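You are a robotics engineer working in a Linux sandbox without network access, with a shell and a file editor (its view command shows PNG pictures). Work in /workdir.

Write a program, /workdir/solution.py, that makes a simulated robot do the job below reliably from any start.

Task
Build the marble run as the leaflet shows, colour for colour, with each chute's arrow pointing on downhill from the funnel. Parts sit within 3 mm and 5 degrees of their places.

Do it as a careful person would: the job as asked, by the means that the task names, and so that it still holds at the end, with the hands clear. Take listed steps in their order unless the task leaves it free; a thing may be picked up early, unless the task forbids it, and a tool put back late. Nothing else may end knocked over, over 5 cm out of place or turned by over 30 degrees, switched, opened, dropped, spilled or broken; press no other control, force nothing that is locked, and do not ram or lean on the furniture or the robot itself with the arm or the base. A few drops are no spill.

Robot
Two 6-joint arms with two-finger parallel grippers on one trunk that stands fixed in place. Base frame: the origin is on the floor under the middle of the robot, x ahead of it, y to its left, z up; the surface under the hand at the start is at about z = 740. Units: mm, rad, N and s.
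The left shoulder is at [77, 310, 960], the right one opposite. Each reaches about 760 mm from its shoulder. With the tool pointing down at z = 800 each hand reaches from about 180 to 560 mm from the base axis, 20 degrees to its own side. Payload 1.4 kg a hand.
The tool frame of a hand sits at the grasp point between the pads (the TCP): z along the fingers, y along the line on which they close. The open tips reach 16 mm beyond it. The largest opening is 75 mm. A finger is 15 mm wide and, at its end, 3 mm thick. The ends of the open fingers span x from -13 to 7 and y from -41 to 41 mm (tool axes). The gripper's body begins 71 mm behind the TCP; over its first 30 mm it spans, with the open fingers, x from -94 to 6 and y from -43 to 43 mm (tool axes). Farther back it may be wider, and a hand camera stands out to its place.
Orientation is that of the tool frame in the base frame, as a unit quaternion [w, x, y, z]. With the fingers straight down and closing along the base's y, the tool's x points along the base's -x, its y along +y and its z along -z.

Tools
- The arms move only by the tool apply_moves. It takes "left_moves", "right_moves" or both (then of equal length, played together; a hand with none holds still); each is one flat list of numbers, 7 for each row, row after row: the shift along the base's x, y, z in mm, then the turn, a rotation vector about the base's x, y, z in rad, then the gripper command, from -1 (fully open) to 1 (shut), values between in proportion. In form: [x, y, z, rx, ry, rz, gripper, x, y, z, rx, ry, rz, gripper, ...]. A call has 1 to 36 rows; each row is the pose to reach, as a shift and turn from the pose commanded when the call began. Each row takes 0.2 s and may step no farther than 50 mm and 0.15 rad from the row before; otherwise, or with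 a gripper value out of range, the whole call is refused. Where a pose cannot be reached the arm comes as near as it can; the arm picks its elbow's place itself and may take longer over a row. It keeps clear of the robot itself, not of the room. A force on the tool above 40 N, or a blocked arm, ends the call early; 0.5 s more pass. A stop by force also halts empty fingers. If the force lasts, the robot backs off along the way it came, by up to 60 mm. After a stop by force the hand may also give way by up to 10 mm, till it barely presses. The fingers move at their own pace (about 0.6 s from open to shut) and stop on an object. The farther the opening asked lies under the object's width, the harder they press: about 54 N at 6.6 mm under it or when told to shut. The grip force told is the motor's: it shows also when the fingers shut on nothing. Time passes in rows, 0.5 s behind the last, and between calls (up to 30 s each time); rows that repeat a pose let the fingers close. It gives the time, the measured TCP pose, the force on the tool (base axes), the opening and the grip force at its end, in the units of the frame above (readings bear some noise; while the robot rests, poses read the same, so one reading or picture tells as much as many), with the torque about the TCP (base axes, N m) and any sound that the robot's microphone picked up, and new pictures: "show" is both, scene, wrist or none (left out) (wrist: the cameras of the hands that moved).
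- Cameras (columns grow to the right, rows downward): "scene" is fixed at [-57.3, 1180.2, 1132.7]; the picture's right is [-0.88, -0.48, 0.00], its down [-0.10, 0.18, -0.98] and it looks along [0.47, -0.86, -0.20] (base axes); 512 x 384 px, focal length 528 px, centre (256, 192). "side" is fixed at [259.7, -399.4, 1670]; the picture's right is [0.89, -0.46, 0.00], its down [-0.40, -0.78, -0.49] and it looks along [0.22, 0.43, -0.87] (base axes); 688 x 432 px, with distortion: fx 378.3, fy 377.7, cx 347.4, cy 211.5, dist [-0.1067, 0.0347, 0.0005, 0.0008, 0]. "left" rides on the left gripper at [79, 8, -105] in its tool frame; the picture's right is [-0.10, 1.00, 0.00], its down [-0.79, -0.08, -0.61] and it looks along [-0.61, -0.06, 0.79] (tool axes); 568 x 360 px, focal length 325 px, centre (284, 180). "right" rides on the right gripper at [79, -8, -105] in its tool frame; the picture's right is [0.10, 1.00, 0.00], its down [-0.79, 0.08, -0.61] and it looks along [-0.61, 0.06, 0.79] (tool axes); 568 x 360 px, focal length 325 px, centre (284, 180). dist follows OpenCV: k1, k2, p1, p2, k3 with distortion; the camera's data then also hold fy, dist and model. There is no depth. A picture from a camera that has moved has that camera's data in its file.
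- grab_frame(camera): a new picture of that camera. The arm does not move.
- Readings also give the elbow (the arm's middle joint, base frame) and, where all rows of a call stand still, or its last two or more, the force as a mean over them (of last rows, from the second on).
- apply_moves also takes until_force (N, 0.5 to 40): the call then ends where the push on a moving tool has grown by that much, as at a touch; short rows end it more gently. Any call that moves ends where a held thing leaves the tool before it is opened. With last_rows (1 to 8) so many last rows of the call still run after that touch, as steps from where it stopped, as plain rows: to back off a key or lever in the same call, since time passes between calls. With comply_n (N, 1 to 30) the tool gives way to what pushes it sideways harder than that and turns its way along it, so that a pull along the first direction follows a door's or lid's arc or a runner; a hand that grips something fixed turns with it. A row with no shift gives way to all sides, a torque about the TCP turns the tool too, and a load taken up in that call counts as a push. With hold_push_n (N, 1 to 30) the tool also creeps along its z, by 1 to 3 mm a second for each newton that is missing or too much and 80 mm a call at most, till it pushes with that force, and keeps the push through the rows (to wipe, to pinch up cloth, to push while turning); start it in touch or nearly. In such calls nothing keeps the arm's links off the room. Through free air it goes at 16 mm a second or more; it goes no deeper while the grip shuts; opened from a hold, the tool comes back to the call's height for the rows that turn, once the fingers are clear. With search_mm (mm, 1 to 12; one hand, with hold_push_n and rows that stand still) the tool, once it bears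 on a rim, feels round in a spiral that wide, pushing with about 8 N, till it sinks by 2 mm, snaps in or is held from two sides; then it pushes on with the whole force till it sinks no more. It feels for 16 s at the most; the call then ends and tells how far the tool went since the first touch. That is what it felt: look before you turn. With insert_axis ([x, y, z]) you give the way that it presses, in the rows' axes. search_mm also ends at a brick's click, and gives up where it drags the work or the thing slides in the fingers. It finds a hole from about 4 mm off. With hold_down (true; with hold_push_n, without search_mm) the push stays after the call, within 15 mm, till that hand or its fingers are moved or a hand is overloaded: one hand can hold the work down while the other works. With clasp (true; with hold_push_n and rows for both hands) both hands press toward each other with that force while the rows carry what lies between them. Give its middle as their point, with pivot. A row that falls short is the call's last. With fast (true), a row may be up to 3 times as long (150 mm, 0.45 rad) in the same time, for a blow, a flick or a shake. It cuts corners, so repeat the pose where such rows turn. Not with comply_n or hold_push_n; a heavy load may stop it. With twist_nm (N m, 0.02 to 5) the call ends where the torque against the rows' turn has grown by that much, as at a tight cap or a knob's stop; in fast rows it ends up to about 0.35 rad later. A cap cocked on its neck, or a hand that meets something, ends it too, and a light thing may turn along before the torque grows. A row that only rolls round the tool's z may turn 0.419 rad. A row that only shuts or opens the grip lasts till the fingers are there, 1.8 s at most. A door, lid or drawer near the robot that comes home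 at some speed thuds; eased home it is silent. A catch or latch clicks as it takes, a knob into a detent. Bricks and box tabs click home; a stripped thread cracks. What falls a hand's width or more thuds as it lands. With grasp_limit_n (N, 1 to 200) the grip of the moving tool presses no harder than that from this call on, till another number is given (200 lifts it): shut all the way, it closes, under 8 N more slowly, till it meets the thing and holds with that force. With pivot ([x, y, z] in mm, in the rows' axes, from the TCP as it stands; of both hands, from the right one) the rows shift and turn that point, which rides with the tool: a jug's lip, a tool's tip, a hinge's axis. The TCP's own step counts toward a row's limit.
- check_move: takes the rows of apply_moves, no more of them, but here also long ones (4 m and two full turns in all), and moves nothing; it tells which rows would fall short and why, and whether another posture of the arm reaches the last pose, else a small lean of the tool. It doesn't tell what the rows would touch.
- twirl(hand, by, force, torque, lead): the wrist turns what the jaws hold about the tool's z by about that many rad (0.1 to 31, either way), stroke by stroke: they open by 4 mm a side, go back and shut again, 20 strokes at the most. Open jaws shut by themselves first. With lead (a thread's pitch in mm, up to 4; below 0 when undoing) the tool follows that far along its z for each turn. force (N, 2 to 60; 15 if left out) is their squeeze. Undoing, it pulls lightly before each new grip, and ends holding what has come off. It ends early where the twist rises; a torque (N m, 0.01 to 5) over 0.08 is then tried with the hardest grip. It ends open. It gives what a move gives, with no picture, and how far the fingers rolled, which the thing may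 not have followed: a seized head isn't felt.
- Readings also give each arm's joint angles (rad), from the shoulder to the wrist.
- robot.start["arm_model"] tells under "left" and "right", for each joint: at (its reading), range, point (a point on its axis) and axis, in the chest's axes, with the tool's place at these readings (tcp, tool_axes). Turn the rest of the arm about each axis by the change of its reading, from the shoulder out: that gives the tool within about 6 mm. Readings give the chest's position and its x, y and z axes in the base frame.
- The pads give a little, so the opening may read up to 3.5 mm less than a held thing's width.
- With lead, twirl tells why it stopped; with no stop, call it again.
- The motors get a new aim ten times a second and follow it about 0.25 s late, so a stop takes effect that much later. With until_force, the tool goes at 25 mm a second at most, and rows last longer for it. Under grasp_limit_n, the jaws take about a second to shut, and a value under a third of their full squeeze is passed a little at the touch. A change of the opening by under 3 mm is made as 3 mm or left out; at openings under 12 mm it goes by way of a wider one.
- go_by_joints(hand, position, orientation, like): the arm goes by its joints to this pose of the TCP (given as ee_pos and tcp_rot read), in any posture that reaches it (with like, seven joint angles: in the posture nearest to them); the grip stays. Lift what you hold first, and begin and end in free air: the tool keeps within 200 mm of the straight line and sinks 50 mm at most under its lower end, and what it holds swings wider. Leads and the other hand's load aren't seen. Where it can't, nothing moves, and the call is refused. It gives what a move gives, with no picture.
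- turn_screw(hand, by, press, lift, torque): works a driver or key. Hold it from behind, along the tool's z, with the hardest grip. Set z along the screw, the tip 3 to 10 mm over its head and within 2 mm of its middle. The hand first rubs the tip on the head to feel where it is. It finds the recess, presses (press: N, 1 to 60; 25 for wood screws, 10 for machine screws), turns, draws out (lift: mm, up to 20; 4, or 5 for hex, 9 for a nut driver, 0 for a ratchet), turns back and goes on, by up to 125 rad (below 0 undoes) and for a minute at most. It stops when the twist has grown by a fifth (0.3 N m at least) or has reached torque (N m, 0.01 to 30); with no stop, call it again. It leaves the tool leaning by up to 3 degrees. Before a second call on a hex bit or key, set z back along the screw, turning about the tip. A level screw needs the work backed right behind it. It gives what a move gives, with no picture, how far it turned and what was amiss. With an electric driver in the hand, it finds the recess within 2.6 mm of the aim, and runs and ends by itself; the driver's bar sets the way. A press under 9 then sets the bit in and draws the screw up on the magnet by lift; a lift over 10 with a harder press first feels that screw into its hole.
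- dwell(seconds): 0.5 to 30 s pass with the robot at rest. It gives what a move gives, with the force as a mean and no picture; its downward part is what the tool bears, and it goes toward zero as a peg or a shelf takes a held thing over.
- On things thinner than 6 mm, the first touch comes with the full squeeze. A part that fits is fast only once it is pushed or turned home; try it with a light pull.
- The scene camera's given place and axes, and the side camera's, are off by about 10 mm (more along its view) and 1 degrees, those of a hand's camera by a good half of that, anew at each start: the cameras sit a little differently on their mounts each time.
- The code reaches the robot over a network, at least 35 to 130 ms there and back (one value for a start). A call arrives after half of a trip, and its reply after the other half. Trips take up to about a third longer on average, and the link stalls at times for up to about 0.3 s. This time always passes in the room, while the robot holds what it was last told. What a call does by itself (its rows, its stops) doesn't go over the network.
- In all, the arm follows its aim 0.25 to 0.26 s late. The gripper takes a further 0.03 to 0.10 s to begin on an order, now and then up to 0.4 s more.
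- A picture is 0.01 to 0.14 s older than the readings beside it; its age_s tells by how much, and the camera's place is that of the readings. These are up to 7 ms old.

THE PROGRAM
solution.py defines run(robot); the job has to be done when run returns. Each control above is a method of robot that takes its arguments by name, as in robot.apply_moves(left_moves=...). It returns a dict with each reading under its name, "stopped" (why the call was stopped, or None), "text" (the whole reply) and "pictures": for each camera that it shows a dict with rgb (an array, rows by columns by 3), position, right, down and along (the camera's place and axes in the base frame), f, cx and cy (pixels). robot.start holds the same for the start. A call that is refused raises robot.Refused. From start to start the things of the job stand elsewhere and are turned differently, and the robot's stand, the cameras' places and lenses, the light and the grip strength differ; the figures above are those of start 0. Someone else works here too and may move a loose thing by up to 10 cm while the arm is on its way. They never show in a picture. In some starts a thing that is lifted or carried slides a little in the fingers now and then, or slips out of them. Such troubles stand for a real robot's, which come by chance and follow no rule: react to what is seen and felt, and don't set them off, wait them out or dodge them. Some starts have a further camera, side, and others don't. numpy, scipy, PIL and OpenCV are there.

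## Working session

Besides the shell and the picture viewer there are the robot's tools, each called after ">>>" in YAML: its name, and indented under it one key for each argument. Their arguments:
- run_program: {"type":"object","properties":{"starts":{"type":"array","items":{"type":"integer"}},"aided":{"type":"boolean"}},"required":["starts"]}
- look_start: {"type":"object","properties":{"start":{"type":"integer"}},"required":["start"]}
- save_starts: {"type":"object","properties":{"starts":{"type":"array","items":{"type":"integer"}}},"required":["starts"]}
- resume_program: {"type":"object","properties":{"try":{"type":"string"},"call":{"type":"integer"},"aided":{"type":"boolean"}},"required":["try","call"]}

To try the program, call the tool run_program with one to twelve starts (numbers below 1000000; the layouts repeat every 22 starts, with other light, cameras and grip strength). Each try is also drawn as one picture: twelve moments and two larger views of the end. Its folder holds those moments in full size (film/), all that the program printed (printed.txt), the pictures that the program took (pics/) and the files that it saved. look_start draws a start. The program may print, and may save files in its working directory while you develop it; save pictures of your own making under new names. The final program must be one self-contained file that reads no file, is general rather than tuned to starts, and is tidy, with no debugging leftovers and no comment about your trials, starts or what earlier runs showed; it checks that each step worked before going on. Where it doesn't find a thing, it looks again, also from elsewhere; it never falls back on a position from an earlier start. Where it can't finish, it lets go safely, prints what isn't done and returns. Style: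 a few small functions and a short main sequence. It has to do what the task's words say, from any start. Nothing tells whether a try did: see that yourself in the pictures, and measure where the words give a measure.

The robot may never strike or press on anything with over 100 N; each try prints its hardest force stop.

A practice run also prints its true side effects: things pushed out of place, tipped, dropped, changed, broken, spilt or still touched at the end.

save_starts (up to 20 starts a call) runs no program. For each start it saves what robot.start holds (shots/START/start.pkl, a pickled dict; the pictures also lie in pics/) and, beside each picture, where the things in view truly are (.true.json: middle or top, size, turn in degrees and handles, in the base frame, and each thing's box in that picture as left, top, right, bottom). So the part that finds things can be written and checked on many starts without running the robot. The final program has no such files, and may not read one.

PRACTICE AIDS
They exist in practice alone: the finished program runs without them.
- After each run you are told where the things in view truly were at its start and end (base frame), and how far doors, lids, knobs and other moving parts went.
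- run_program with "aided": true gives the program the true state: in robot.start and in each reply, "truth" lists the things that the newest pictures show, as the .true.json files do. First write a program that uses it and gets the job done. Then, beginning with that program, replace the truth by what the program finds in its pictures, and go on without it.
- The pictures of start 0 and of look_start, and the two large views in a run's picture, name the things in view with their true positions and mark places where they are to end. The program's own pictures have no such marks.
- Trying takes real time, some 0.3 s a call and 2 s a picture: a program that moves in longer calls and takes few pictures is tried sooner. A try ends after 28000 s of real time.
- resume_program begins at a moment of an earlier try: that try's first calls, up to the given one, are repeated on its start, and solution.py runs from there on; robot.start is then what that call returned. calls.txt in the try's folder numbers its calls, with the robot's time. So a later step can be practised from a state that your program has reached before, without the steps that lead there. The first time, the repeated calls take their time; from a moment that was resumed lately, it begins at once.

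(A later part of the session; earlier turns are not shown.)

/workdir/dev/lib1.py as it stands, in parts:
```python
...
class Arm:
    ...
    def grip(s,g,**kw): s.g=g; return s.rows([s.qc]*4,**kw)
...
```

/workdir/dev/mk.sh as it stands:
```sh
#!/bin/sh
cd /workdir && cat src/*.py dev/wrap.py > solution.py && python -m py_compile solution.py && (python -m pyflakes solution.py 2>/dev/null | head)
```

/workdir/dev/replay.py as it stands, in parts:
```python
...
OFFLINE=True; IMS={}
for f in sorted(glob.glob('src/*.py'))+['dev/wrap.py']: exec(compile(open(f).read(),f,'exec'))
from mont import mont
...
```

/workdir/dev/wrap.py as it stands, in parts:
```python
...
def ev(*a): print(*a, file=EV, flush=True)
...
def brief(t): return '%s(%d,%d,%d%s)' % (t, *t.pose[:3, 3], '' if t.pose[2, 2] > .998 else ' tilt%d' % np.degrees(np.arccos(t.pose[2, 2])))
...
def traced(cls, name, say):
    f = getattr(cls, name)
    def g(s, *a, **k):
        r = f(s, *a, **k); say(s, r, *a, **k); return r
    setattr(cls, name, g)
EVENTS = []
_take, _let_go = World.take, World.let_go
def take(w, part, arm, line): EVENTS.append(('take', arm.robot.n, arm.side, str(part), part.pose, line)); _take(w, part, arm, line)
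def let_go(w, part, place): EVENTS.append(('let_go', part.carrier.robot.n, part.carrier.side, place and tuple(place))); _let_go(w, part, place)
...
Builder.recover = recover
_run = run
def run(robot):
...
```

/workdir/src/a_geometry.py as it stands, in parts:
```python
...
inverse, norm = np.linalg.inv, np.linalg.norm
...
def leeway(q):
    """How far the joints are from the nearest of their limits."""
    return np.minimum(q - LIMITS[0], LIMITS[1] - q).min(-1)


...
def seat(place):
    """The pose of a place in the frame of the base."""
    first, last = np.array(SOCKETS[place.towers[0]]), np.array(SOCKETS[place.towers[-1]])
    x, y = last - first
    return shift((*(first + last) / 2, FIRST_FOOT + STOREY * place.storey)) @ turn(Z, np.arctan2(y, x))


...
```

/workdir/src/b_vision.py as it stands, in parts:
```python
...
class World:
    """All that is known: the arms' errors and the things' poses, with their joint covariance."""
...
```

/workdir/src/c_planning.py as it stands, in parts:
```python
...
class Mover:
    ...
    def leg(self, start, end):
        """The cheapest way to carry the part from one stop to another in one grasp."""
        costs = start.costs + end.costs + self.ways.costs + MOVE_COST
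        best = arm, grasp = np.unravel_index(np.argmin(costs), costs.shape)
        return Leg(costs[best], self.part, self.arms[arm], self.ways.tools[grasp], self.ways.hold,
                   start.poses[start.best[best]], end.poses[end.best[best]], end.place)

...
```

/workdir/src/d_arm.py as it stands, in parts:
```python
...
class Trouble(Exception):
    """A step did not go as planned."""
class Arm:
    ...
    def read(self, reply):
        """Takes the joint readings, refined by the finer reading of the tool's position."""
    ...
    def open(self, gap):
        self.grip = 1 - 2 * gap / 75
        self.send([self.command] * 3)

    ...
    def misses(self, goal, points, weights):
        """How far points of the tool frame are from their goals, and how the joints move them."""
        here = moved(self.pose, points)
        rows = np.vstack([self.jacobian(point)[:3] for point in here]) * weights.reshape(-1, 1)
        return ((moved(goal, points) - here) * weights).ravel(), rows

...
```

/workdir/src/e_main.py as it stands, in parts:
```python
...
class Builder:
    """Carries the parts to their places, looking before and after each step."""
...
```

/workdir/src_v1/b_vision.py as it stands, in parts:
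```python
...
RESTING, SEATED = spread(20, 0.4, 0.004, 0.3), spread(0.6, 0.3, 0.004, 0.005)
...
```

```bash
cd /workdir; python - <<'EOF'
s=open('dev/wrap.py').read()
i=s.index("def take(w, part, arm, line)"); j=s.index("_run = run")
new='''def take(w, part, arm, hold, grip): EVENTS.append(('take', arm.robot.n, arm.side, str(part), part.pose, grip[:2])); _take(w, part, arm, hold, grip)
def let_go(w, part, place): EVENTS.append(('let_go', part.carrier.robot.n, part.carrier.side, place and tuple(place))); _let_go(w, part, place)
World.take, World.let_go = take, let_go
traced(World, 'update', lambda w, r, v: EVENTS.append(('look', v.arm.robot.n, v.arm.side, v.arm.mount, any(t.plugged for t in w.things))))
def say_plan(p, leg, *a):
    T = leg.start @ leg.grasp; E = leg.end @ leg.grasp; rb = leg.arm.robot
    ev('PLAN t%.0f call %d' % (rb.last['time'], rb.n), brief(leg.part), leg.arm.side, 'cost %.0f pitch %d z %d' % (leg.cost, np.degrees(np.arccos(-leg.grasp[2, 2])), leg.grasp[2, 3]), 'to', leg.end[:3, 3], leg.place and leg.place[2:], 'margins %.2f %.2f' % (leg.arm.leeway(T), leg.arm.leeway(E)))
traced(Planner, 'next_leg', say_plan)
traced(Planner, 'way_out', say_plan)
traced(Builder, 'home_in', lambda b, r, arm, misses, tol: ev('   homed %.1f' % norm(misses()[0]), misses()[0][:6]))
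traced(Builder, 'pick', lambda b, r, leg: ev('   picked gap', leg.arm.gap))
def say_carry(b, r, leg):
    part, place = leg.part, leg.place
    ev('   CARRIED', brief(part), 'seated' if part.place else 'NOT SEATED' if place else 'staged', (inverse(b.world.base.pose @ seat(place)) @ part.pose)[:3, 3] if place else '')
traced(Builder, 'deliver', say_carry)
traced(Builder, 'survey', lambda b, r: ev('errors', *[np.r_[a.error[:3], np.degrees(a.error[3:])] for a in b.arms], len(b.world.things)))
_tinit = Trouble.__init__
def tinit(s, *a): ev('TROUBLE', *a); _tinit(s, *a)
Trouble.__init__ = tinit
_free = Builder.free_hands
def free_hands(b):
    b.troubles = getattr(b, 'troubles', 0) + 1
    if b.troubles > int(globals().get('MAXT', 6)): raise SystemError('too many troubles')
    return _free(b)
Builder.free_hands = free_hands
'''
open('dev/wrap.py','w').write(s[:i]+new+s[j:])
EOF
sh dev/mk.sh; cat dev/replay.py; cat dev/tr.py; cat dev/lab.py | head -50
```

```text
"""replay.py run [last_call]: runs the present code against the logged replies (valid till the calls diverge)."""
import sys,glob,pickle,os; sys.path.insert(0,'dev')
OFFLINE=True; IMS={}
for f in sorted(glob.glob('src/*.py'))+['dev/wrap.py']: exec(compile(open(f).read(),f,'exec'))
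from mont import mont
class End(BaseException): pass
def decode(o):
    o=dict(o)
    if 'pictures' in o: o['pictures']={k:dict(v,rgb=cv2.imdecode(v['rgb'],1)) for k,v in o['pictures'].items()}
    return o
class Replay:
    class Refused(Exception): pass
    def __init__(s,run,last=1e9): s.L=pickle.load(open(run+'/log.pkl','rb')); s.start=decode(s.L[0][2]); s.i=0; s.last=last
    def __getattr__(s,name):
        def call(**kw):
            s.i+=1
            if s.i>s.last or s.i>=len(s.L): raise End('end')
            n,k,o=s.L[s.i]
            if n!=name or set(k)!=set(kw): raise End('diverged at %d'%s.i)
            return decode(o)
        return call
_init=Builder.__init__
def init(b,r):
    global B; B=b; _init(b,r)
Builder.__init__=init
_upd=World.update
def upd(w,v):
    global V; V=v; _upd(w,v)
World.update=upd
def go(run_,last=1e9):
    try: run(Replay(run_,last))
    except End as e: print(e)
def zoom(view,things,box,sc=4):
    view.draw(things); x0,y0,x1,y1=box; im=(255*view.light[::-1,::-1,::-1]**(1/2.2)).astype(np.uint8)
    im=cv2.resize(im[y0:y1,x0:x1],None,fx=sc,fy=sc,interpolation=cv2.INTER_CUBIC)
    for t in things:
        o=view.outline(t); d,f=view.edges(o,5)
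        for p,n,dd,ok in zip(o.pixels,o.normals,d,f):
            P=lambda p:tuple(int(v) for v in (np.array([567-p[0]-x0,359-p[1]-y0])+.5)*sc)
            cv2.circle(im,P(p),1,(255,255,0) if ok else (0,0,255),-1)
            if ok: cv2.circle(im,P(p+dd*n),1,(0,255,0),-1)
    return im
if __name__=='__main__':
    go(sys.argv[1],int(sys.argv[2]) if len(sys.argv)>2 else 1e9)
"""tr.py run name socket calls...: true place of a part against a socket of the base."""
import sys,pickle,numpy as np
np.set_printoptions(precision=1,suppress=True,linewidth=200)
L=pickle.load(open(sys.argv[1]+'/log.pkl','rb')); name=sys.argv[2]; S={"red": (-55, 55), "blue": (55, 55), "yellow": (55, -55), "green": (-55, -55)}[sys.argv[3]]
for c in range(int(sys.argv[4]),int(sys.argv[5])):
    n,k,o=L[c]
    if not o.get('pictures'): continue
    T=o.get('truth',[]); b=[t for t in T if 'base' in t['name']]
    if not b: print(c,'no base'); continue
    b=b[0]; y=np.radians(b['yaw']); R=np.array([[np.cos(y),-np.sin(y)],[np.sin(y),np.cos(y)]]); s=np.r_[b['centre'][:2]+R@S,740+49]
    u=min([t for t in T if t['name']==name],key=lambda t:np.linalg.norm(t['centre']-s),default=None)
    print(c,'base',b['centre'],b['yaw'],u and (np.array(u['centre'])-s,u['tilt']),o['left_wrist_force'],o['right_wrist_force'])
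print(u)
"""lab.py sources...: labelled pictures (rgb, class map) from aided logs or saved starts -> tmp/lab/*.pkl"""
import sys,glob,pickle,os; sys.path.insert(0,'dev')
from lay import layout
for f in sorted(glob.glob('src/*.py')): exec(compile(open(f).read(),f,'exec'))
os.makedirs('tmp/lab',exist_ok=True)
class Fake:
    def __init__(s,st): s.start=st
def thing_of(t):
    c,k=t['name'].split()[0],t['name'].split()[-1]
    if k not in DRUMS or t.get('tilt',0)>6: return None
    z={'base':15,'turret':28,'funnel':28}.get(k,29); foot=t['centre'][2]-z
    return Thing(c,k,shift((*t['centre'][:2],740 if abs(foot-740)<1.6 else foot))@turn(Z,np.radians(t['yaw'])))
def label(a,w,rgb,truth,first):
    for t in list(w.things): w.forget(t)
    if any(t['name'].split()[-1] in DRUMS and t.get('tilt',0)>6 for t in truth): return None
    for t in filter(None,map(thing_of,truth)):
        w.put(t,t.pose,spread(.6,.5,.004,.01) if t.pose[2,3]==740 else spread(1,1,.02,.02)); t.plugged=abs((t.pose[2,3]-760+3)%48-3)<3 and t.pose[2,3]>755
    w.loosen(a,4*a.drift())
    for m in w.arms+w.things: m.change=0*m.change
    v=View(a,rgb) if 'things' not in View.__init__.__code__.co_varnames else View(a,rgb,w.things)
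    w.covariance=w.track(v,72 if first else 30); v.draw(w.things); M=[(t,v.match(t)) for t in w.things]; M=[(t,m) for t,m in M if judged(m) and t.colour not in('yellow','orange')]
    q=sum(m.support*m.edges for t,m in M)/sum(m.edges for t,m in M) if M else 1
    if q<.6: return None
    col=v.painted[v.labels].astype(np.int8); y,x=np.mgrid[:360,:568]; C=v.camera; ray=np.dstack([(x-283.5)/FOCAL,(y-179.5)/FOCAL,np.ones_like(x)])@C[:3,:3].T
    P=C[:3,3]+ray*((740-C[2,3])/np.minimum(ray[...,2:],-1e-3)); tab=(P[...,0]>385)&(P[...,0]<765)&(abs(P[...,1])<480)
    col[(col<0)]=np.where(tab,9,10)[col<0]; col[v.hidden]=11
    return dict(png=cv2.imencode('.png',rgb)[1],col=cv2.imencode('.png',col.astype(np.uint8))[1],camera=C,q=q,side=a.side,fitted=bool(M))
for src in sys.argv[1:]:
    out=[]
    if src.isdigit():
        s=int(src); st=pickle.load(open(f'shots/{s}/start.pkl','rb')); arms=[Arm(Fake(st),h) for h in SIDES]; w=World(arms)
        for a in arms:
            rgb=st['pictures'][a.side]['rgb']; a.mount=find_mount(a.side,[(a.gap,rgb)]); out.append(label(a,w,rgb,layout(s),True))
        name='s%s'%src
    else:
        s=int(src.split('start')[1]); name=os.path.basename(src); L=pickle.load(open(src+'/log.pkl','rb')); E=[e for e in pickle.load(open(src+'/events.pkl','rb')) if e[0]=='look']
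        arms={h:Arm(Fake(L[0][2]),h) for h in SIDES}; w=World(list(arms.values())); seen=set(); last=None
        for _,c,h,mount,_ in E:
            a=arms[h]; o=L[c][2]; a.read(o); a.mount=mount
            if last is not None and norm(a.reading-last)<.15: continue
            last=a.reading; truth=list(o['truth'])
            out.append(label(a,w,cv2.imdecode(o['pictures'][h]['rgb'],1),truth,h not in seen)); seen.add(h)
    print(name,len(out),sum(d is None for d in out),end='; ',flush=True)
    pickle.dump([dict(d,s=s) for d in out if d],open(f'tmp/lab/{name}.pkl','wb'))
```

>>> run_program:
  starts: [0,1]
  aided: true

```text
start 0: the program ran to its end; ended at 807 s after 412 calls; force stops 0; side effects: none; picture: runs/020_start0/film.png
truly, at the start (base frame, mm): marble run base middle [574.0, 42.0, 755.0], turned -95.0 degrees; red column middle [483.0, 208.0, 769.0], turned -56.0 degrees; red column middle [692.0, -102.0, 769.0], turned -77.0 degrees; red column middle [470.0, 402.0, 769.0], turned -125.0 degrees; blue column middle [470.0, -121.0, 769.0], turned -103.0 degrees; blue column middle [417.0, 285.0, 769.0], turned -98.0 degrees; yellow column middle [468.0, -290.0, 769.0], turned -98.0 degrees; green column middle [554.0, 213.0, 769.0], turned -90.0 degrees; orange chute middle [615.0, 252.0, 769.0], turned -82.0 degrees; purple chute middle [548.0, -204.0, 769.0], turned 96.0 degrees; teal chute middle [619.0, -158.0, 769.0], turned -82.0 degrees; yellow funnel middle [713.0, 284.0, 768.0], turned -110.0 degrees; pink turret middle [478.0, -214.0, 768.0], turned -77.0 degrees; pink turret middle [493.0, 284.0, 768.0], turned -65.0 degrees; pink turret middle [740.0, -203.0, 768.0], turned -61.0 degrees
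truly, at the end (base frame, mm): marble run base middle [576.0, 46.0, 755.0], turned -97.0 degrees; red column middle [636.0, 95.0, 837.0], turned -80.0 degrees; red column middle [635.0, 95.0, 885.0], turned -53.0 degrees; red column middle [636.0, 95.0, 789.0], turned -168.0 degrees; blue column middle [624.0, -14.0, 837.0], turned -73.0 degrees; blue column middle [624.0, -14.0, 789.0], turned -115.0 degrees; yellow column middle [515.0, -3.0, 789.0], turned -52.0 degrees; green column middle [527.0, 107.0, 789.0], turned -108.0 degrees; orange chute middle [629.0, 41.0, 933.0], turned -96.0 degrees; purple chute middle [569.0, -9.0, 885.0], turned 174.0 degrees; teal chute middle [521.0, 52.0, 837.0], turned 83.0 degrees; yellow funnel middle [713.0, 284.0, 768.0], turned -110.0 degrees; pink turret middle [479.0, -214.0, 768.0], turned -78.0 degrees; pink turret middle [493.0, 284.0, 768.0], turned -65.0 degrees; pink turret middle [735.0, -299.0, 759.0], turned 48.0 degrees
Trying again: the red column is not where it was
Trying again: there is no room for the hand at the red column
Trying again: the red column is not where it was
Trying again: the pink turret is not where it was
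Trying again: the pink turret is not where it was
Trying again: the pink turret is not where it was
Trying again: a part is not where it was
Traceback (most recent call last):
  File "solution.py", line 1793, in run
    try: _run(r)
         ~~~~^^^
  File "solution.py", line 1695, in run
    builder.build()
    ~~~~~~~~~~~~~^^
  File "solution.py", line 1679, in build
    self.free_hands()
    ~~~~~~~~~~~~~~~^^
  File "solution.py", line 1787, in free_hands
    if b.troubles > int(globals().get('MAXT', 6)): raise SystemError('too many troubles')
                                                   ^^^^^^^^^^^^^^^^^^^^^^^^^^^^^^^^^^^^^^
SystemError: too many troubles

calls 412 robot time 806.9 real 473 cpu 95

start 1: the program ran to its end; ended at 317 s after 155 calls; force stops 2, the hardest at 40 N; side effects: none; picture: runs/020_start1/film.png
truly, at the start (base frame, mm): marble run base middle [603.0, 48.0, 755.0], turned -114.0 degrees; red column middle [425.0, 99.0, 769.0], turned -64.0 degrees; red column middle [737.0, -120.0, 769.0], turned -89.0 degrees; red column middle [486.0, 360.0, 769.0], turned -85.0 degrees; blue column middle [421.0, -101.0, 769.0], turned -92.0 degrees; blue column middle [465.0, 286.0, 769.0], turned -95.0 degrees; yellow column middle [489.0, -332.0, 769.0], turned -76.0 degrees; green column middle [521.0, 218.0, 769.0], turned -110.0 degrees; orange chute middle [609.0, 301.0, 769.0], turned -85.0 degrees; purple chute middle [533.0, -220.0, 769.0], turned 93.0 degrees; teal chute middle [628.0, -184.0, 769.0], turned -95.0 degrees; yellow funnel middle [730.0, 249.0, 768.0], turned -73.0 degrees; pink turret middle [456.0, -238.0, 768.0], turned -73.0 degrees; pink turret middle [541.0, 281.0, 768.0],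 turned -86.0 degrees; pink turret middle [733.0, -198.0, 768.0], turned -93.0 degrees
truly, at the end (base frame, mm): marble run base middle [600.0, 47.0, 755.0], turned -113.0 degrees; red column middle [673.0, 75.0, 789.0], turned -86.0 degrees; red column middle [737.0, -120.0, 769.0], turned -89.0 degrees; red column middle [486.0, 360.0, 769.0], turned -85.0 degrees; blue column middle [628.0, -26.0, 789.0], turned -82.0 degrees; blue column middle [465.0, 286.0, 769.0], turned -95.0 degrees; yellow column middle [476.0, -56.0, 769.0], turned -49.0 degrees; green column middle [521.0, 218.0, 769.0], turned -110.0 degrees; orange chute middle [609.0, 301.0, 769.0], turned -85.0 degrees; purple chute middle [533.0, -220.0, 769.0], turned 93.0 degrees; teal chute middle [628.0, -184.0, 769.0], turned -95.0 degrees; yellow funnel middle [730.0, 249.0, 768.0], turned -73.0 degrees; pink turret middle [456.0, -238.0, 768.0], turned -73.0 degrees; pink turret middle [541.0, 281.0, 768.0], turned -86.0 degrees; pink turret middle [733.0, -198.0, 768.0], turned -93.0 degrees; leaflet middle [903.0, -46.0, 873.0], turned -99.0 degrees
Trying again: there is no room for the hand at the red column
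Trying again: the blue column is not where it was
Trying again: the yellow column is not where it was
Trying again: stopped in row 7 (right hand): the force on the tool passed its limit at 40 N (the readings are from after the stop); the commanded pose is now the measured one
Trying again: stopped in row 3 (right hand): the force on the tool passed its limit at 40 N (the readings are from after the stop); the commanded pose is now the measured one
Trying again: a part is not where it was
Trying again: a part is not where it was
Traceback (most recent call last):
  File "solution.py", line 1793, in run
    try: _run(r)
         ~~~~^^^
  File "solution.py", line 1695, in run
    builder.build()
    ~~~~~~~~~~~~~^^
  File "solution.py", line 1679, in build
    self.free_hands()
    ~~~~~~~~~~~~~~~^^
  File "solution.py", line 1787, in free_hands
    if b.troubles > int(globals().get('MAXT', 6)): raise SystemError('too many troubles')
                                                   ^^^^^^^^^^^^^^^^^^^^^^^^^^^^^^^^^^^^^^
SystemError: too many troubles

calls 155 robot time 316.8 real 164 cpu 31
```

```bash
cd /workdir; grep -v '^    move' runs/020_start0/ev.txt | cut -c1-260
```

```text
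  look 1 (call 6) l 1.2s corr [ 3.1 -4.1 -2. ] 2.8deg +white base(576,37,740) +blue column(472,-126,740) +pink turret(479,-218,739) +purple chute(549,-209,739) +yellow column(470,-296,739)
  look 2 (call 8) l 0.5s corr [ 0.6 -2.7  2.2] 0.5deg +blue column(418,280,740) +green column(555,207,740) +pink turret(494,279,739) +pink turret(741,-207,739) +red column(470,396,740) +red column(483,203,739) +red column(693,-107,739) +teal chute(620,-162,740
  look 3 (call 12) r 0.4s corr [ 1.3 -4.  -1.2] 2.9deg +orange chute(616,248,739) ~white base(575,36,740)>white base(576,40,740) ~pink turret(478,-218,739)>pink turret(478,-214,739) ~yellow column(468,-296,739)>yellow column(469,-292,739) ~red column(470,396,7
  look 4 (call 14) r 0.2s corr [-1.3  3.6  2.4] 0.2deg
errors [ 0.7 -6.3  0.1 -0.2 -0.  -0.1 -0.2  1.3 -2.7] [ 0.7  1.9 -0.7 -0.2 -0.2 -0.1  0.5 -0.7 -2.4] 14
  look 5 (call 16) r 0.3s corr [ 0.  -2.8 -1.4] 0.3deg +yellow funnel(715,280,740)
PLAN t40 call 16 red column(473,400,739) left cost 9 pitch 38 z 39 to [636.7  90.2 760.5] (('red',), 0) margins 0.82 0.65
  look 6 (call 20) l 0.1s corr [-1.1  0.3 -1.2] 0.7deg
  look 7 (call 22) l 0.1s corr [-2.  0.  1.] 0.3deg
  look 8 (call 25) l 0.2s corr [-0.  -0.1 -0.3] 0.1deg
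   homed 0.4 [-0.   0.4  0.1]
  look 9 (call 28) l 0.1s corr [ 0.2 -0.3 -0.3] 0.1deg held s0.70 chg 2.0mm 0.1deg viserr [ 1.9 -2.4 -0.8]
   picked gap 35.0
  look 10 (call 30) l 0.1s corr [ 1.8  3.3 -0.7] 0.5deg held s0.60 chg 3.7mm 0.0deg viserr [ 0.2 -0.7 -3.8]
  look 11 (call 32) l 0.1s corr [0.2 0.3 0.2] 0.1deg held s0.70 chg 0.1mm 0.2deg viserr [ 0.4 -0.6 -3.6]
  look 12 (call 34) l 0.1s corr [-0.2 -0.5 -0.9] 0.0deg held s0.72 chg 0.1mm 0.2deg viserr [ 0.5 -1.4 -4. ]
   homed 0.4 [-0.2  0.3  0.1 -0.1  0.2  0. ]
  look 13 (call 37) l 0.1s corr [ 0.1 -1.2  0.9] 0.1deg held s0.77 chg 0.2mm 0.2deg viserr [ 0.3 -0.8 -3.1]
  look 14 (call 39) l 0.1s corr [1.2 0.2 0.2] 0.1deg ~red column(637,90,760)>red column(637,90,755)
   CARRIED red column(637,90,755) seated [-0.2 -1.3 -4.1]
PLAN t81 call 40 blue column(421,283,740) left cost 10 pitch 45 z 38 to [628.7 -19.2 760. ] (('blue',), 0) margins 0.43 0.52
  look 15 (call 44) l 0.2s corr [ 0.8 -2.6  0.6] 0.4deg ~red column(637,90,755)>red column(638,90,760)
  look 16 (call 46) l 0.2s corr [-0.7 -0.1  0.2] 0.1deg
   homed 1.5 [ 1.5  0.  -0.4]
  look 17 (call 49) l 0.2s corr [-0.2  0.3 -0.1] 0.1deg held s0.93 chg 0.5mm 0.4deg viserr [1.4 0.1 0.2]
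   picked gap 34.2
  look 18 (call 52) l 0.1s corr [-0.1  4.2 -1.2] 0.7deg held s0.82 chg 0.1mm 0.1deg viserr [ 0.5  0.8 -0.1]
  look 19 (call 54) l 0.1s corr [-0.7 -0.5 -0. ] 0.1deg held s0.86 chg 0.6mm 0.4deg viserr [ 0.5 -0.1 -0.8]
  look 20 (call 59) l 0.1s corr [-0.2 -0.2 -0.5] 0.1deg held s0.89 chg 0.2mm 0.2deg viserr [-0.3  0.   0.2]
   homed 0.4 [-0.2  0.3  0.1 -0.1  0.   0. ]
  look 21 (call 62) l 0.2s corr [0.6 0.  0.2] 0.1deg held s0.93 chg 0.3mm 0.2deg viserr [ 0.9  0.5 -0.8]
  look 22 (call 64) l 0.2s corr [ 1.3 -0.4 -0.1] 0.2deg ~blue column(628,-18,760)>blue column(627,-18,759)
   CARRIED blue column(627,-18,759) seated [ 0.4 -1.3 -0.6]
PLAN t124 call 65 yellow column(473,-291,740) right cost 9 pitch 31 z 51 to [519.6  -8.4 760.5] (('yellow',), 0) margins 0.90 0.98
  look 23 (call 69) r 0.2s corr [-0.6 -1.   0.9] 0.4deg
  look 24 (call 71) r 0.2s corr [-0.3  0.3  0.1] 0.2deg ?white base a3008 v0.19 f0.66 s0.58 ?blue column a1063 v0.12 f0.61 s0.55
   homed 1.3 [-0.5 -0.4 -1.1]
  look 25 (call 74) r 0.2s corr [-0.7  0.5 -0.5] 0.2deg ?white base a3147 v0.20 f0.70 s0.58 held s0.77 chg 1.0mm 0.5deg viserr [ 2.3  0.5 -0.5]
   picked gap 34.7
  look 26 (call 76) r 0.3s corr [ 3.6 -2.  -1.6] 0.7deg ~red column(639,91,760)>red column(637,92,758 tilt5) held s0.72 chg 0.6mm 0.4deg viserr [ 0.7 -0.   0.2]
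  look 27 (call 78) r 0.2s corr [-1.3  1.1 -0.2] 0.2deg held s0.68 chg 0.3mm 0.1deg viserr [ 1.5 -0.1 -0. ]
   homed 0.8 [ 0.6 -0.3 -0.2 -0.  -0.2  0. ]
  look 28 (call 81) r 0.2s corr [-0.2  0.3  0.1] 0.0deg held s0.69 chg 0.5mm 0.1deg viserr [ 0.8 -0.7 -0.3]
  look 29 (call 83) r 0.2s corr [ 0.1  0.1 -0.1] 0.0deg ~yellow column(519,-8,760)>yellow column(519,-8,759)
   CARRIED yellow column(519,-8,759) seated [ 0.1 -0.3 -0.6]
PLAN t160 call 84 red column(633,85,760 tilt8) left cost 10 pitch 38 z 51 to [639.6  90.9 760.2] (('red',), 0) margins 0.47 0.61
  look 30 (call 88) l 0.2s corr [1.4 0.8 0.7] 0.2deg ~red column(633,85,760 tilt8)>red column(649,88,759 tilt12)
TROUBLE the red column is not where it was
PLAN t178 call 88 red column(649,88,759 tilt12) left cost 9 pitch 38 z 51 to [639.2  91.2 760.2] (('red',), 0) margins 1.02 0.61
  look 31 (call 91) l 0.1s corr [ 0.  -0.9  0.2] 0.3deg
  look 32 (call 93) l 0.2s corr [-0.4 -0.2 -0.7] 0.1deg ?orange chute a7323 v0.10 f0.81 s0.52
   homed 0.9 [-0.5  0.6 -0.5]
  look 33 (call 96) l 0.1s corr [-0.6 -0.6 -1.3] 0.1deg held s0.68 chg 0.2mm 0.3deg viserr [ 1.   3.7 -2.8]
   picked gap 34.2
  look 34 (call 99) l 0.2s corr [ 0.1 -3.9  0.5] 0.4deg ?orange chute a629 v0.13 f0.71 s0.57 held s0.64 chg 0.5mm 0.1deg
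TROUBLE there is no room for the hand at the red column
PLAN t209 call 99 red column(576,118,763) left cost 8 pitch 39 z 51 to [420. 120. 740.] None margins 1.21 0.68
  look 35 (call 102) l 0.2s corr [-0.   2.2 -0. ] 0.5deg ?red column a9433 v1.00 f0.96 s0.53 held s0.53 chg 0.7mm 0.0deg viserr [ 2.8  3.5 -4. ]
  look 36 (call 104) l 0.2s corr [ 1.1  1.5 -0. ] 0.2deg ?white base a5790 v0.27 f0.83 s0.58 ?red column a9432 v1.00 f0.96 s0.56 held s0.56 chg 0.1mm 0.4deg viserr [ 2.1  4.1 -3.9]
  look 37 (call 106) l 0.4s corr [0.1 0.3 0.1] 0.1deg +red column(394,135,754 tilt71) -red column(420,121,740) ?white base a6920 v0.52 f0.57 s0.46
   CARRIED red column(419,122,735) staged 
PLAN t230 call 107 red column(394,135,754 tilt71) right cost 11 pitch 59 z 42 to [420. 240. 740.] None margins 0.40 0.94
  look 38 (call 111) r 0.2s corr [ 1.7 -1.  -1.3] 0.8deg +red column(411,126,740) -red column(394,135,754 tilt71)
TROUBLE the red column is not where it was
PLAN t250 call 112 red column(411,126,740) left cost 9 pitch 38 z 39 to [639.   90.8 760.2] (('red',), 0) margins 0.66 0.63
  look 39 (call 116) l 0.2s corr [-0.3  0.6  0.2] 0.1deg
  look 40 (call 118) l 0.2s corr [ 0.  -0.1 -0.1] 0.2deg ?orange chute a1112 v0.14 f0.69 s0.59
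   homed 0.9 [ 0.7  0.5 -0.1]
  look 41 (call 121) l 0.2s corr [-0.6 -0.7 -0.5] 0.2deg held s0.65 chg 0.8mm 0.3deg viserr [ 0.1 -0.4  0.2]
   picked gap 34.1
  look 42 (call 123) l 0.2s corr [-0.1 -2.4  0.2] 0.3deg held s0.70 chg 0.6mm 0.1deg viserr [ 0.  -0.1 -0.5]
  look 43 (call 125) l 0.2s corr [-0.   0.3  0.1] 0.1deg held s0.72 chg 3.7mm 0.3deg viserr [-0.3 -0.6 -4.4]
   homed 0.7 [-0.1 -0.7 -0.  -0.1 -0.1  0. ]
  look 44 (call 128) l 0.2s corr [-0.3  0.7 -0.1] 0.2deg held s0.75 chg 0.2mm 0.0deg viserr [-0.6  0.3 -3.5]
  look 45 (call 130) l 0.2s corr [ 0.1 -0.4  0. ] 0.0deg ~red column(639,90,760)>red column(639,91,755)
   CARRIED red column(639,91,755) seated [-0.7 -0.2 -4.4]
PLAN t291 call 131 green column(559,211,740) left cost 9 pitch 31 z 39 to [529.7 100.8 760.5] (('green',), 0) margins 1.22 1.22
  look 46 (call 134) l 0.2s corr [ 1.  -1.1  1.1] 0.6deg ~red column(639,91,755)>red column(639,90,760)
  look 47 (call 136) l 0.2s corr [ 0.8  1.9 -0.2] 0.2deg
   homed 0.9 [-0.2 -0.8 -0.4]
  look 48 (call 139) l 0.2s corr [-0.1  0.2 -0.9] 0.2deg ?green column a8749 v0.96 f0.84 s0.59 held s0.59 chg 0.8mm 0.1deg viserr [-0.8 -0.2  0.4]
   picked gap 34.7
  look 49 (call 141) l 0.2s corr [0.  1.5 0.3] 0.3deg ?green column a9195 v0.96 f0.86 s0.47 held s0.47 chg 0.7mm 0.2deg viserr [ 0.7  0.1 -0.4]
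  look 50 (call 143) l 0.2s corr [-1.  -1.6 -0.1] 0.3deg ?green column a9179 v0.98 f0.87 s0.57 held s0.57 chg 1.1mm 0.1deg viserr [ 0.5  0.2 -0.8]
  look 51 (call 146) l 0.2s corr [ 0.4  0.6 -0.1] 0.1deg ?green column a9184 v0.99 f0.87 s0.55 held s0.55 chg 0.0mm 0.1deg viserr [ 0.4 -0.3 -1.1]
   homed 0.3 [ 0.1  0.2  0.  -0.1  0.1  0. ]
  look 52 (call 149) l 0.2s corr [0.5 0.  0.6] 0.1deg ?green column a8384 v0.93 f0.86 s0.52 held s0.52 chg 0.8mm 0.2deg viserr [ 0.8  0.3 -0.3]
  look 53 (call 151) l 0.2s corr [-2.1 -3.1 -0.1] 0.4deg ~green column(530,101,760)>green column(531,103,760)
   CARRIED green column(531,103,760) seated [-0.5 -0.1 -0.4]
PLAN t323 call 152 blue column(475,-125,740) right cost 9 pitch 45 z 38 to [629.4 -17.9 808.3] (('blue',), 1) margins 0.82 0.63
  look 54 (call 156) r 0.2s corr [-0.7 -0.7  1.5] 0.8deg ?yellow funnel a594 v0.40 f0.88 s0.59
  look 55 (call 158) r 0.2s corr [-0.2  0.3  0.3] 0.1deg ?white base a8850 v0.65 f0.67 s0.44 ?pink turret a11913 v0.54 f0.48 s0.52
  look 56 (call 160) r 0.3s corr [-0.4  0.2  0.1] 0.1deg ?white base a8176 v0.59 f0.66 s0.36 ?pink turret a12909 v0.54 f0.45 s0.51
   homed 0.8 [0.6 0.2 0.5]
  look 57 (call 163) r 0.2s corr [-0.2  0.  -0.5] 0.2deg ?white base a10351 v0.65 f0.71 s0.47 held s0.87 chg 0.7mm 0.2deg viserr [-0.8 -0.2  0.5]
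   picked gap 34.2
  look 58 (call 165) r 0.2s corr [-1.3  0.9 -0.6] 0.2deg held s0.81 chg 0.3mm 0.3deg viserr [ 1.1  0.2 -0.2]
  look 59 (call 167) r 0.2s corr [0.2 0.1 0.2] 0.1deg ?yellow column a2823 v0.12 f0.77 s0.53 held s0.83 chg 0.6mm 0.4deg viserr [1.7 0.  0. ]
  look 60 (call 170) r 0.2s corr [ 0.2 -0.  -0.5] 0.0deg ?yellow column a1192 v0.04 f0.68 s0.53 held s0.85 chg 0.2mm 0.1deg viserr [ 1.6 -0.1 -0.7]
   homed 0.6 [-0.5 -0.1  0.2 -0.2 -0.2  0. ]
  look 61 (call 173) r 0.2s corr [0.2 0.2 0.4] 0.1deg ?yellow column a3121 v0.12 f0.64 s0.30 held s0.78 chg 0.3mm 0.3deg viserr [ 1.6 -0.4  0.1]
  look 62 (call 175) r 0.2s corr [0.  0.5 0. ] 0.1deg ~blue column(629,-17,808)>blue column(629,-18,807) ?yellow column a2771 v0.08 f0.59 s0.29
   CARRIED blue column(629,-18,807) seated [ 0.9  0.3 -0.5]
PLAN t367 call 176 red column(486,203,740) left cost 9 pitch 38 z 51 to [641.   92.1 808.1] (('red',), 1) margins 0.88 0.49
  look 63 (call 180) l 0.2s corr [1.2 1.2 0.1] 0.3deg
  look 64 (call 182) l 0.2s corr [-0.  -0.6  0.2] 0.1deg
   homed 1.3 [ 1.1 -0.2 -0.7]
  look 65 (call 185) l 0.2s corr [-0.4 -0.6 -0.5] 0.1deg held s0.80 chg 0.9mm 0.1deg viserr [-1.7  1.3 -0.2]
   picked gap 34.9
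  look 66 (call 187) l 0.2s corr [ 0.5  2.6 -1.5] 0.6deg held s0.70 chg 0.5mm 1.0deg viserr [ 0.8  1.  -0.1]
  look 67 (call 189) l 0.2s corr [-1.2 -3.1  1.7] 0.3deg held s0.68 chg 0.0mm 0.1deg viserr [ 0.7  0.7 -0.7]
  look 68 (call 193) l 0.1s corr [ 0.1  1.  -0.4] 0.1deg ?red column a9382 v1.00 f0.88 s0.58 ?red column a4633 v0.62 f0.70 s0.57 held s0.58 chg 2.5mm 0.9deg viserr [ 0.2  0.7 -3.1]
   homed 0.8 [-0.5 -0.6  0.1 -0.1  0.1  0. ]
  look 69 (call 196) l 0.2s corr [-0.3 -0.4 -0.1] 0.0deg ?red column a5038 v0.67 f0.79 s0.50 held s0.79 chg 3.2mm 1.0deg viserr [ 0.3  0.4 -5.2]
  look 70 (call 198) l 0.2s corr [ 0.5 -0.3 -0.1] 0.1deg ~red column(641,92,808)>red column(641,92,802) ?red column a5014 v0.62 f0.81 s0.48
   CARRIED red column(641,92,802) NOT SEATED [-1.3 -0.5 -6.2]
PLAN t409 call 199 red column(641,92,802) left cost 10 pitch 45 z 50 to [642.2  91.7 808.3] (('red',), 1) margins 0.82 0.77
  look 71 (call 202) l 0.2s corr [1.1 0.8 0.8] 0.1deg
  look 72 (call 204) l 0.2s corr [-0.5  0.5 -0.3] 0.3deg ?red column a4924 v0.50 f0.74 s0.55
   homed 1.3 [-0.3 -0.3 -1.3]
  look 73 (call 207) l 0.1s corr [-0.4 -0.6 -1.7] 0.2deg ?red column a5826 v0.58 f0.72 s0.59 held s0.97 chg 6.7mm 0.3deg viserr [ 1.8  0.9 -0. ]
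   picked gap 34.2
  look 74 (call 209) l 0.1s corr [0.3 0.5 1.3] 0.1deg held s0.78 chg 0.2mm 0.3deg viserr [ 1.5  1.4 -0.1]
  look 75 (call 211) l 0.1s corr [ 0.2 -0.1 -0.3] 0.1deg held s0.92 chg 0.2mm 0.3deg viserr [ 2.3  1.9 -0.5]
   homed 0.8 [-0.5 -0.6  0.1 -0.2 -0.1  0. ]
  look 76 (call 214) l 0.2s corr [0.1 0.4 0.6] 0.1deg held s0.96 chg 0.5mm 0.2deg viserr [ 1.1  1.6 -0.4]
  look 77 (call 216) l 0.1s corr [0.2 0.1 0. ] 0.0deg ~red column(640,92,808)>red column(639,92,807)
   CARRIED red column(639,92,807) seated [ 0.1 -0.3 -0.3]
PLAN t436 call 217 teal chute(625,-161,740) right cost 10 pitch 27 z 43 to [ 510. -420.  740.] None margins 0.33 0.98
  look 78 (call 221) r 0.1s corr [0.8 0.1 1.1] 0.8deg
  look 79 (call 223) r 0.2s corr [ 0.3  0.1 -0.2] 0.3deg
  look 80 (call 228) r 0.1s corr [-0.2  1.2 -0.6] 0.1deg
  look 81 (call 230) r 0.1s corr [-0.2  0.1 -0.1] 0.1deg
   homed 1.2 [1.1 0.1 0.4]
  look 82 (call 233) r 0.1s corr [ 0.  -0.4 -1.1] 0.1deg held s0.84 chg 4.4mm 5.5deg viserr [ 4.   1.5 -3. ]
   picked gap 34.7
  look 83 (call 235) r 0.1s corr [-3.  -0.1  3.3] 0.6deg held s0.88 chg 1.0mm 1.1deg viserr [ 2.6 -4.4 -0.2]
  look 84 (call 237) r 0.1s corr [ 0.4  0.2 -0.7] 0.1deg held s0.77 chg 0.8mm 0.9deg viserr [ 2.2 -3.9 -0.5]
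  look 85 (call 239) r 0.2s corr [ 3.2  0.2 -0.4] 0.4deg
   CARRIED teal chute(509,-419,740) staged 
PLAN t480 call 240 teal chute(509,-419,740) right cost 10 pitch 27 z 43 to [525.4  48.8 808.5] (('yellow', 'green'), 1) margins 1.01 0.67
  look 86 (call 243) r 0.1s corr [0.8 0.6 0.6] 0.3deg
  look 87 (call 245) r 0.1s corr [-0.1  1.   0.5] 0.0deg
   homed 1.5 [-0.9 -0.4 -1.1]
  look 88 (call 248) r 0.1s corr [0. 0. 0.] 0.0deg held s0.94 chg 0.8mm 0.7deg viserr [ 2.3 -6.   1.9]
   picked gap 34.9
  look 89 (call 251) r 0.2s corr [ 5.3 -2.4 -3.1] 0.8deg held s0.91 chg 0.2mm 0.4deg viserr [-0.9  2.  -1.3]
  look 90 (call 253) r 0.2s corr [ 0.4 -0.1 -0.8] 0.1deg held s0.88 chg 0.3mm 0.3deg viserr [-1.2  1.7 -1. ]
  look 91 (call 258) r 0.2s corr [-0.7  1.4  0.4] 0.2deg ?yellow column a5536 v0.83 f0.73 s0.58 held s0.90 chg 0.2mm 0.2deg viserr [-0.7  1.8 -0.8]
  look 92 (call 260) r 0.2s corr [-0.1  0.1  0.1] 0.0deg held s0.85 chg 0.1mm 0.1deg viserr [-0.8  1.6 -0.8]
   homed 0.4 [-0.1 -0.  -0.2  0.1 -0.   0.2]
  look 93 (call 263) r 0.2s corr [0.6 0.  0.5] 0.1deg -orange chute(619,249,739) ?yellow column a5368 v0.75 f0.87 s0.59 held s0.84 chg 0.8mm 0.4deg viserr [-1.3  0.6 -1.5]
  look 94 (call 265) r 0.2s corr [-0.7  0.5  0. ] 0.1deg ~teal chute(526,49,808)>teal chute(526,49,807) ?yellow column a5258 v0.75 f0.87 s0.52
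   CARRIED teal chute(526,49,807) seated [-0.3 -0.8 -0.8]
  look 95 (call 269) r 0.4s corr [-3.3  1.7  2.1] 0.5deg
  look 96 (call 271) r 0.1s corr [ 0.3 -2.1 -1.1] 0.4deg
  look 97 (call 273) r 0.3s corr [-0.4  1.7 -0.7] 0.2deg
  look 98 (call 275) r 0.5s corr [ 0.3 -1.3  3. ] 0.3deg
  look 99 (call 279) l 0.4s corr [-0.9 -1.7  0.3] 0.2deg +orange chute(617,249,739)
PLAN t552 call 279 red column(698,-104,739) right cost 13 pitch 59 z 47 to [641.5  92.8 856.3] (('red',), 2) margins 0.74 0.24
  look 100 (call 283) r 0.1s corr [ 0.  -3.  -4.3] 0.5deg
  look 101 (call 285) r 0.1s corr [ 0.1 -0.1 -0.9] 0.2deg
  look 102 (call 288) r 0.1s corr [-0.8  2.4 -0.4] 0.2deg ?white base a13153 v0.03 f0.52 s0.49
  look 103 (call 290) r 0.1s corr [-0.1  0.2 -0.1] 0.1deg
   homed 0.6 [ 0.4 -0.4 -0.2]
  look 104 (call 293) r 0.1s corr [-0.2  0.1 -0.5] 0.1deg held s0.83 chg 1.2mm 0.3deg viserr [ 1.  -1.4  0.8]
   picked gap 35.0
  look 105 (call 295) r 0.1s corr [ 2.4 -4.   0.3] 0.4deg held s0.86 chg 0.9mm 0.4deg viserr [1.3 1.2 0.1]
  look 106 (call 297) r 0.1s corr [ 0.8  1.2 -1.8] 0.2deg held s0.81 chg 0.1mm 0.1deg viserr [0.8 1.9 0.3]
  look 107 (call 301) r 0.1s corr [-0.9  1.9  0.7] 0.2deg held s0.84 chg 0.1mm 0.1deg viserr [ 0.2  2.4 -0.8]
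  look 108 (call 303) r 0.1s corr [-0.3  0.3 -0.4] 0.0deg held s0.82 chg 0.0mm 0.1deg viserr [ 0.5  2.  -0.2]
   homed 0.6 [ 0.6 -0.2 -0.1 -0.  -0.1  0. ]
  look 109 (call 306) r 0.1s corr [-1.8  0.8  1.2] 0.3deg held s0.80 chg 0.1mm 0.1deg viserr [ 1.2  1.2 -0.5]
  look 110 (call 308) r 0.1s corr [ 0.5  0.  -0.1] 0.1deg ~red column(640,92,856)>red column(640,92,855)
   CARRIED red column(640,92,855) seated [-0.3 -0.7 -0.6]
PLAN t601 call 309 purple chute(555,-207,740) right cost 10 pitch 27 z 43 to [576.5 -12.3 856.4] (('blue', 'yellow'), 2) margins 1.00 0.57
  look 111 (call 313) r 0.1s corr [0.1 0.5 1.6] 0.9deg
  look 112 (call 315) r 0.1s corr [ 0.6 -2.   0.2] 0.3deg
  look 113 (call 318) r 0.2s corr [-0.6  1.3 -0.5] 0.2deg
   homed 1.1 [ 0.2 -0.8 -0.7]
  look 114 (call 321) r 0.1s corr [-0.2  0.  -0.7] 0.0deg held s0.95 chg 1.0mm 1.4deg viserr [-0.1 -6.9 -0. ]
   picked gap 34.1
  look 115 (call 323) r 0.2s corr [ 4.3 -4.2 -1.2] 0.9deg held s0.90 chg 4.6mm 3.9deg viserr [ 0.1  0.9 -2.1]
  look 116 (call 325) r 0.2s corr [-2.7  2.7 -0.9] 0.3deg held s0.87 chg 0.2mm 0.2deg viserr [-0.6  0.6 -1.1]
  look 117 (call 330) r 0.2s corr [ 1.2 -1.   0.9] 0.2deg held s0.88 chg 0.2mm 0.1deg viserr [-1.   0.3 -0.7]
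  look 118 (call 335) r 0.1s corr [ 0.2 -0.  -0. ] 0.1deg held s0.90 chg 0.0mm 0.1deg viserr [-0.6 -0.1 -0.9]
  look 119 (call 338) r 0.2s corr [0.  0.1 0.1] 0.0deg held s0.87 chg 0.1mm 0.1deg viserr [-0.3  0.1 -0.7]
   homed 0.9 [-0.2  0.6  0.1 -0.1  0.7 -0.2]
  look 120 (call 341) r 0.2s corr [0.4 0.7 0.9] 0.0deg held s0.85 chg 0.9mm 0.3deg viserr [-0.9  0.1 -1. ]
  look 121 (call 343) r 0.2s corr [-1.  -0.2  0.2] 0.2deg ~purple chute(576,-12,856)>purple chute(576,-12,855)
   CARRIED purple chute(576,-12,855) seated [-1.3 -0.1 -0.5]
PLAN t656 call 344 orange chute(617,249,739) left cost 10 pitch 45 z 59 to [636.   37.6 903.9] (('red', 'blue'), 3) margins 1.24 0.50
  look 122 (call 348) l 0.1s corr [ 1.3  0.3 -1.6] 0.7deg
  look 123 (call 350) l 0.1s corr [ 0.  -1.1  0.5] 0.2deg
   homed 1.4 [ 0.2  0.8 -1.1]
  look 124 (call 353) l 0.1s corr [-0.4 -0.4 -0.6] 0.1deg held s0.68 chg 0.4mm 0.2deg viserr [-0.4  2.9 -0. ]
   picked gap 34.6
  look 125 (call 355) l 0.1s corr [ 1.1  1.5 -0.2] 0.5deg held s0.73 chg 1.0mm 1.1deg viserr [ 1.7  0.4 -0.2]
  look 126 (call 357) l 0.1s corr [ 0.3 -0.3 -0.8] 0.1deg held s0.75 chg 0.0mm 0.0deg viserr [ 0.9  0.9 -0.6]
  look 127 (call 360) l 0.2s corr [-0.  -0.7 -0.1] 0.1deg held s0.73 chg 0.0mm 0.0deg viserr [ 1.1  0.6 -0.5]
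  look 128 (call 365) l 0.1s corr [ 0.1  0.3 -0.2] 0.0deg held s0.74 chg 0.3mm 0.3deg viserr [ 1.4  0.8 -0.3]
  look 129 (call 370) l 0.1s corr [-0.3 -0.2  0.1] 0.1deg held s0.74 chg 0.1mm 0.1deg viserr [ 1.1  0.9 -0.8]
   homed 0.6 [-0.2  0.1 -0.1  0.4  0.   0.1]
  look 130 (call 374) l 0.1s corr [ 0.5 -0.   0.7] 0.1deg held s0.80 chg 0.1mm 0.3deg viserr [1.2 1.9 0.3]
  look 131 (call 376) l 0.1s corr [-0.4 -0.1  0.3] 0.2deg ~orange chute(635,38,904)>orange chute(635,38,904)
   CARRIED orange chute(635,38,904) seated [-0.1  0.4  0.1]
PLAN t707 call 377 pink turret(747,-205,739) right cost 11 pitch 52 z 28 to [629.8 -16.6 952.3] (('blue',), 4) margins 0.30 0.50
  look 132 (call 381) r 0.1s corr [-3.3 -1.8  0.8] 0.1deg
  look 133 (call 383) r 0.1s corr [0. 0. 0.] 0.0deg -pink turret(748,-204,739)
TROUBLE the pink turret is not where it was
  look 134 (call 387) r 0.2s corr [ 1.8 -0.7  1.5] 0.4deg +pink turret(747,-204,739)
PLAN t735 call 387 pink turret(747,-204,739) right cost 11 pitch 52 z 28 to [630.3 -16.7 952.3] (('blue',), 4) margins 0.30 0.50
  look 135 (call 390) r 0.3s corr [0. 0. 0.] 0.0deg -pink turret(747,-204,739)
TROUBLE the pink turret is not where it was
  look 136 (call 394) r 0.4s corr [-0.   0.1  0.3] 0.1deg +pink turret(730,-290,773 tilt129)
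PLAN t752 call 394 pink turret(485,-218,739) right cost 11 pitch 52 z 28 to [630.3 -16.8 952.3] (('blue',), 4) margins 0.60 0.50
  look 137 (call 397) r 0.5s corr [-2.9  4.7 -2.4] 0.3deg ~pink turret(730,-290,773 tilt129)>pink turret(720,-296,773 tilt119) ?white base a8373 v0.67 f0.58 s0.42 ?pink turret a10581 v1.00 f0.78 s0.58
  look 138 (call 399) r 0.5s corr [ 0.4  0.7 -0.7] 0.3deg -pink turret(486,-218,739) -pink turret(720,-296,773 tilt119) ?white base a6671 v0.68 f0.51 s0.30
TROUBLE the pink turret is not where it was
  look 139 (call 403) r 0.4s corr [-0.8 -1.7  2. ] 0.3deg +pink turret(727,-289,773 tilt132)
  look 140 (call 405) r 0.1s corr [ 0.9  0.7 -0.5] 0.2deg
  look 141 (call 407) r 0.2s corr [-1.1  1.4  0.6] 0.4deg
  look 142 (call 409) r 0.2s corr [-0.1 -1.6  1. ] 0.4deg +pink turret(483,-218,739)
PLAN t794 call 409 pink turret(483,-218,739) right cost 11 pitch 52 z 28 to [628.3 -15.6 952.2] (('blue',), 4) margins 0.60 0.52
  look 143 (call 412) r 0.6s corr [-0.3 -4.8 -2.9] 0.1deg -pink turret(728,-289,773 tilt132) ?white base a7972 v0.70 f0.57 s0.40
TROUBLE a part is not where it was
Traceback (most recent call last):
  File "solution.py", line 1793, in run
    try: _run(r)
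         ~~~~^^^
  File "solution.py", line 1695, in run
    builder.build()
    ~~~~~~~~~~~~~^^
  File "solution.py", line 1679, in build
    self.free_hands()
    ~~~~~~~~~~~~~~~^^
  File "solution.py", line 1787, in free_hands
    if b.troubles > int(globals().get('MAXT', 6)): raise SystemError('too many troubles')
                                                   ^^^^^^^^^^^^^^^^^^^^^^^^^^^^^^^^^^^^^^
SystemError: too many troubles
```

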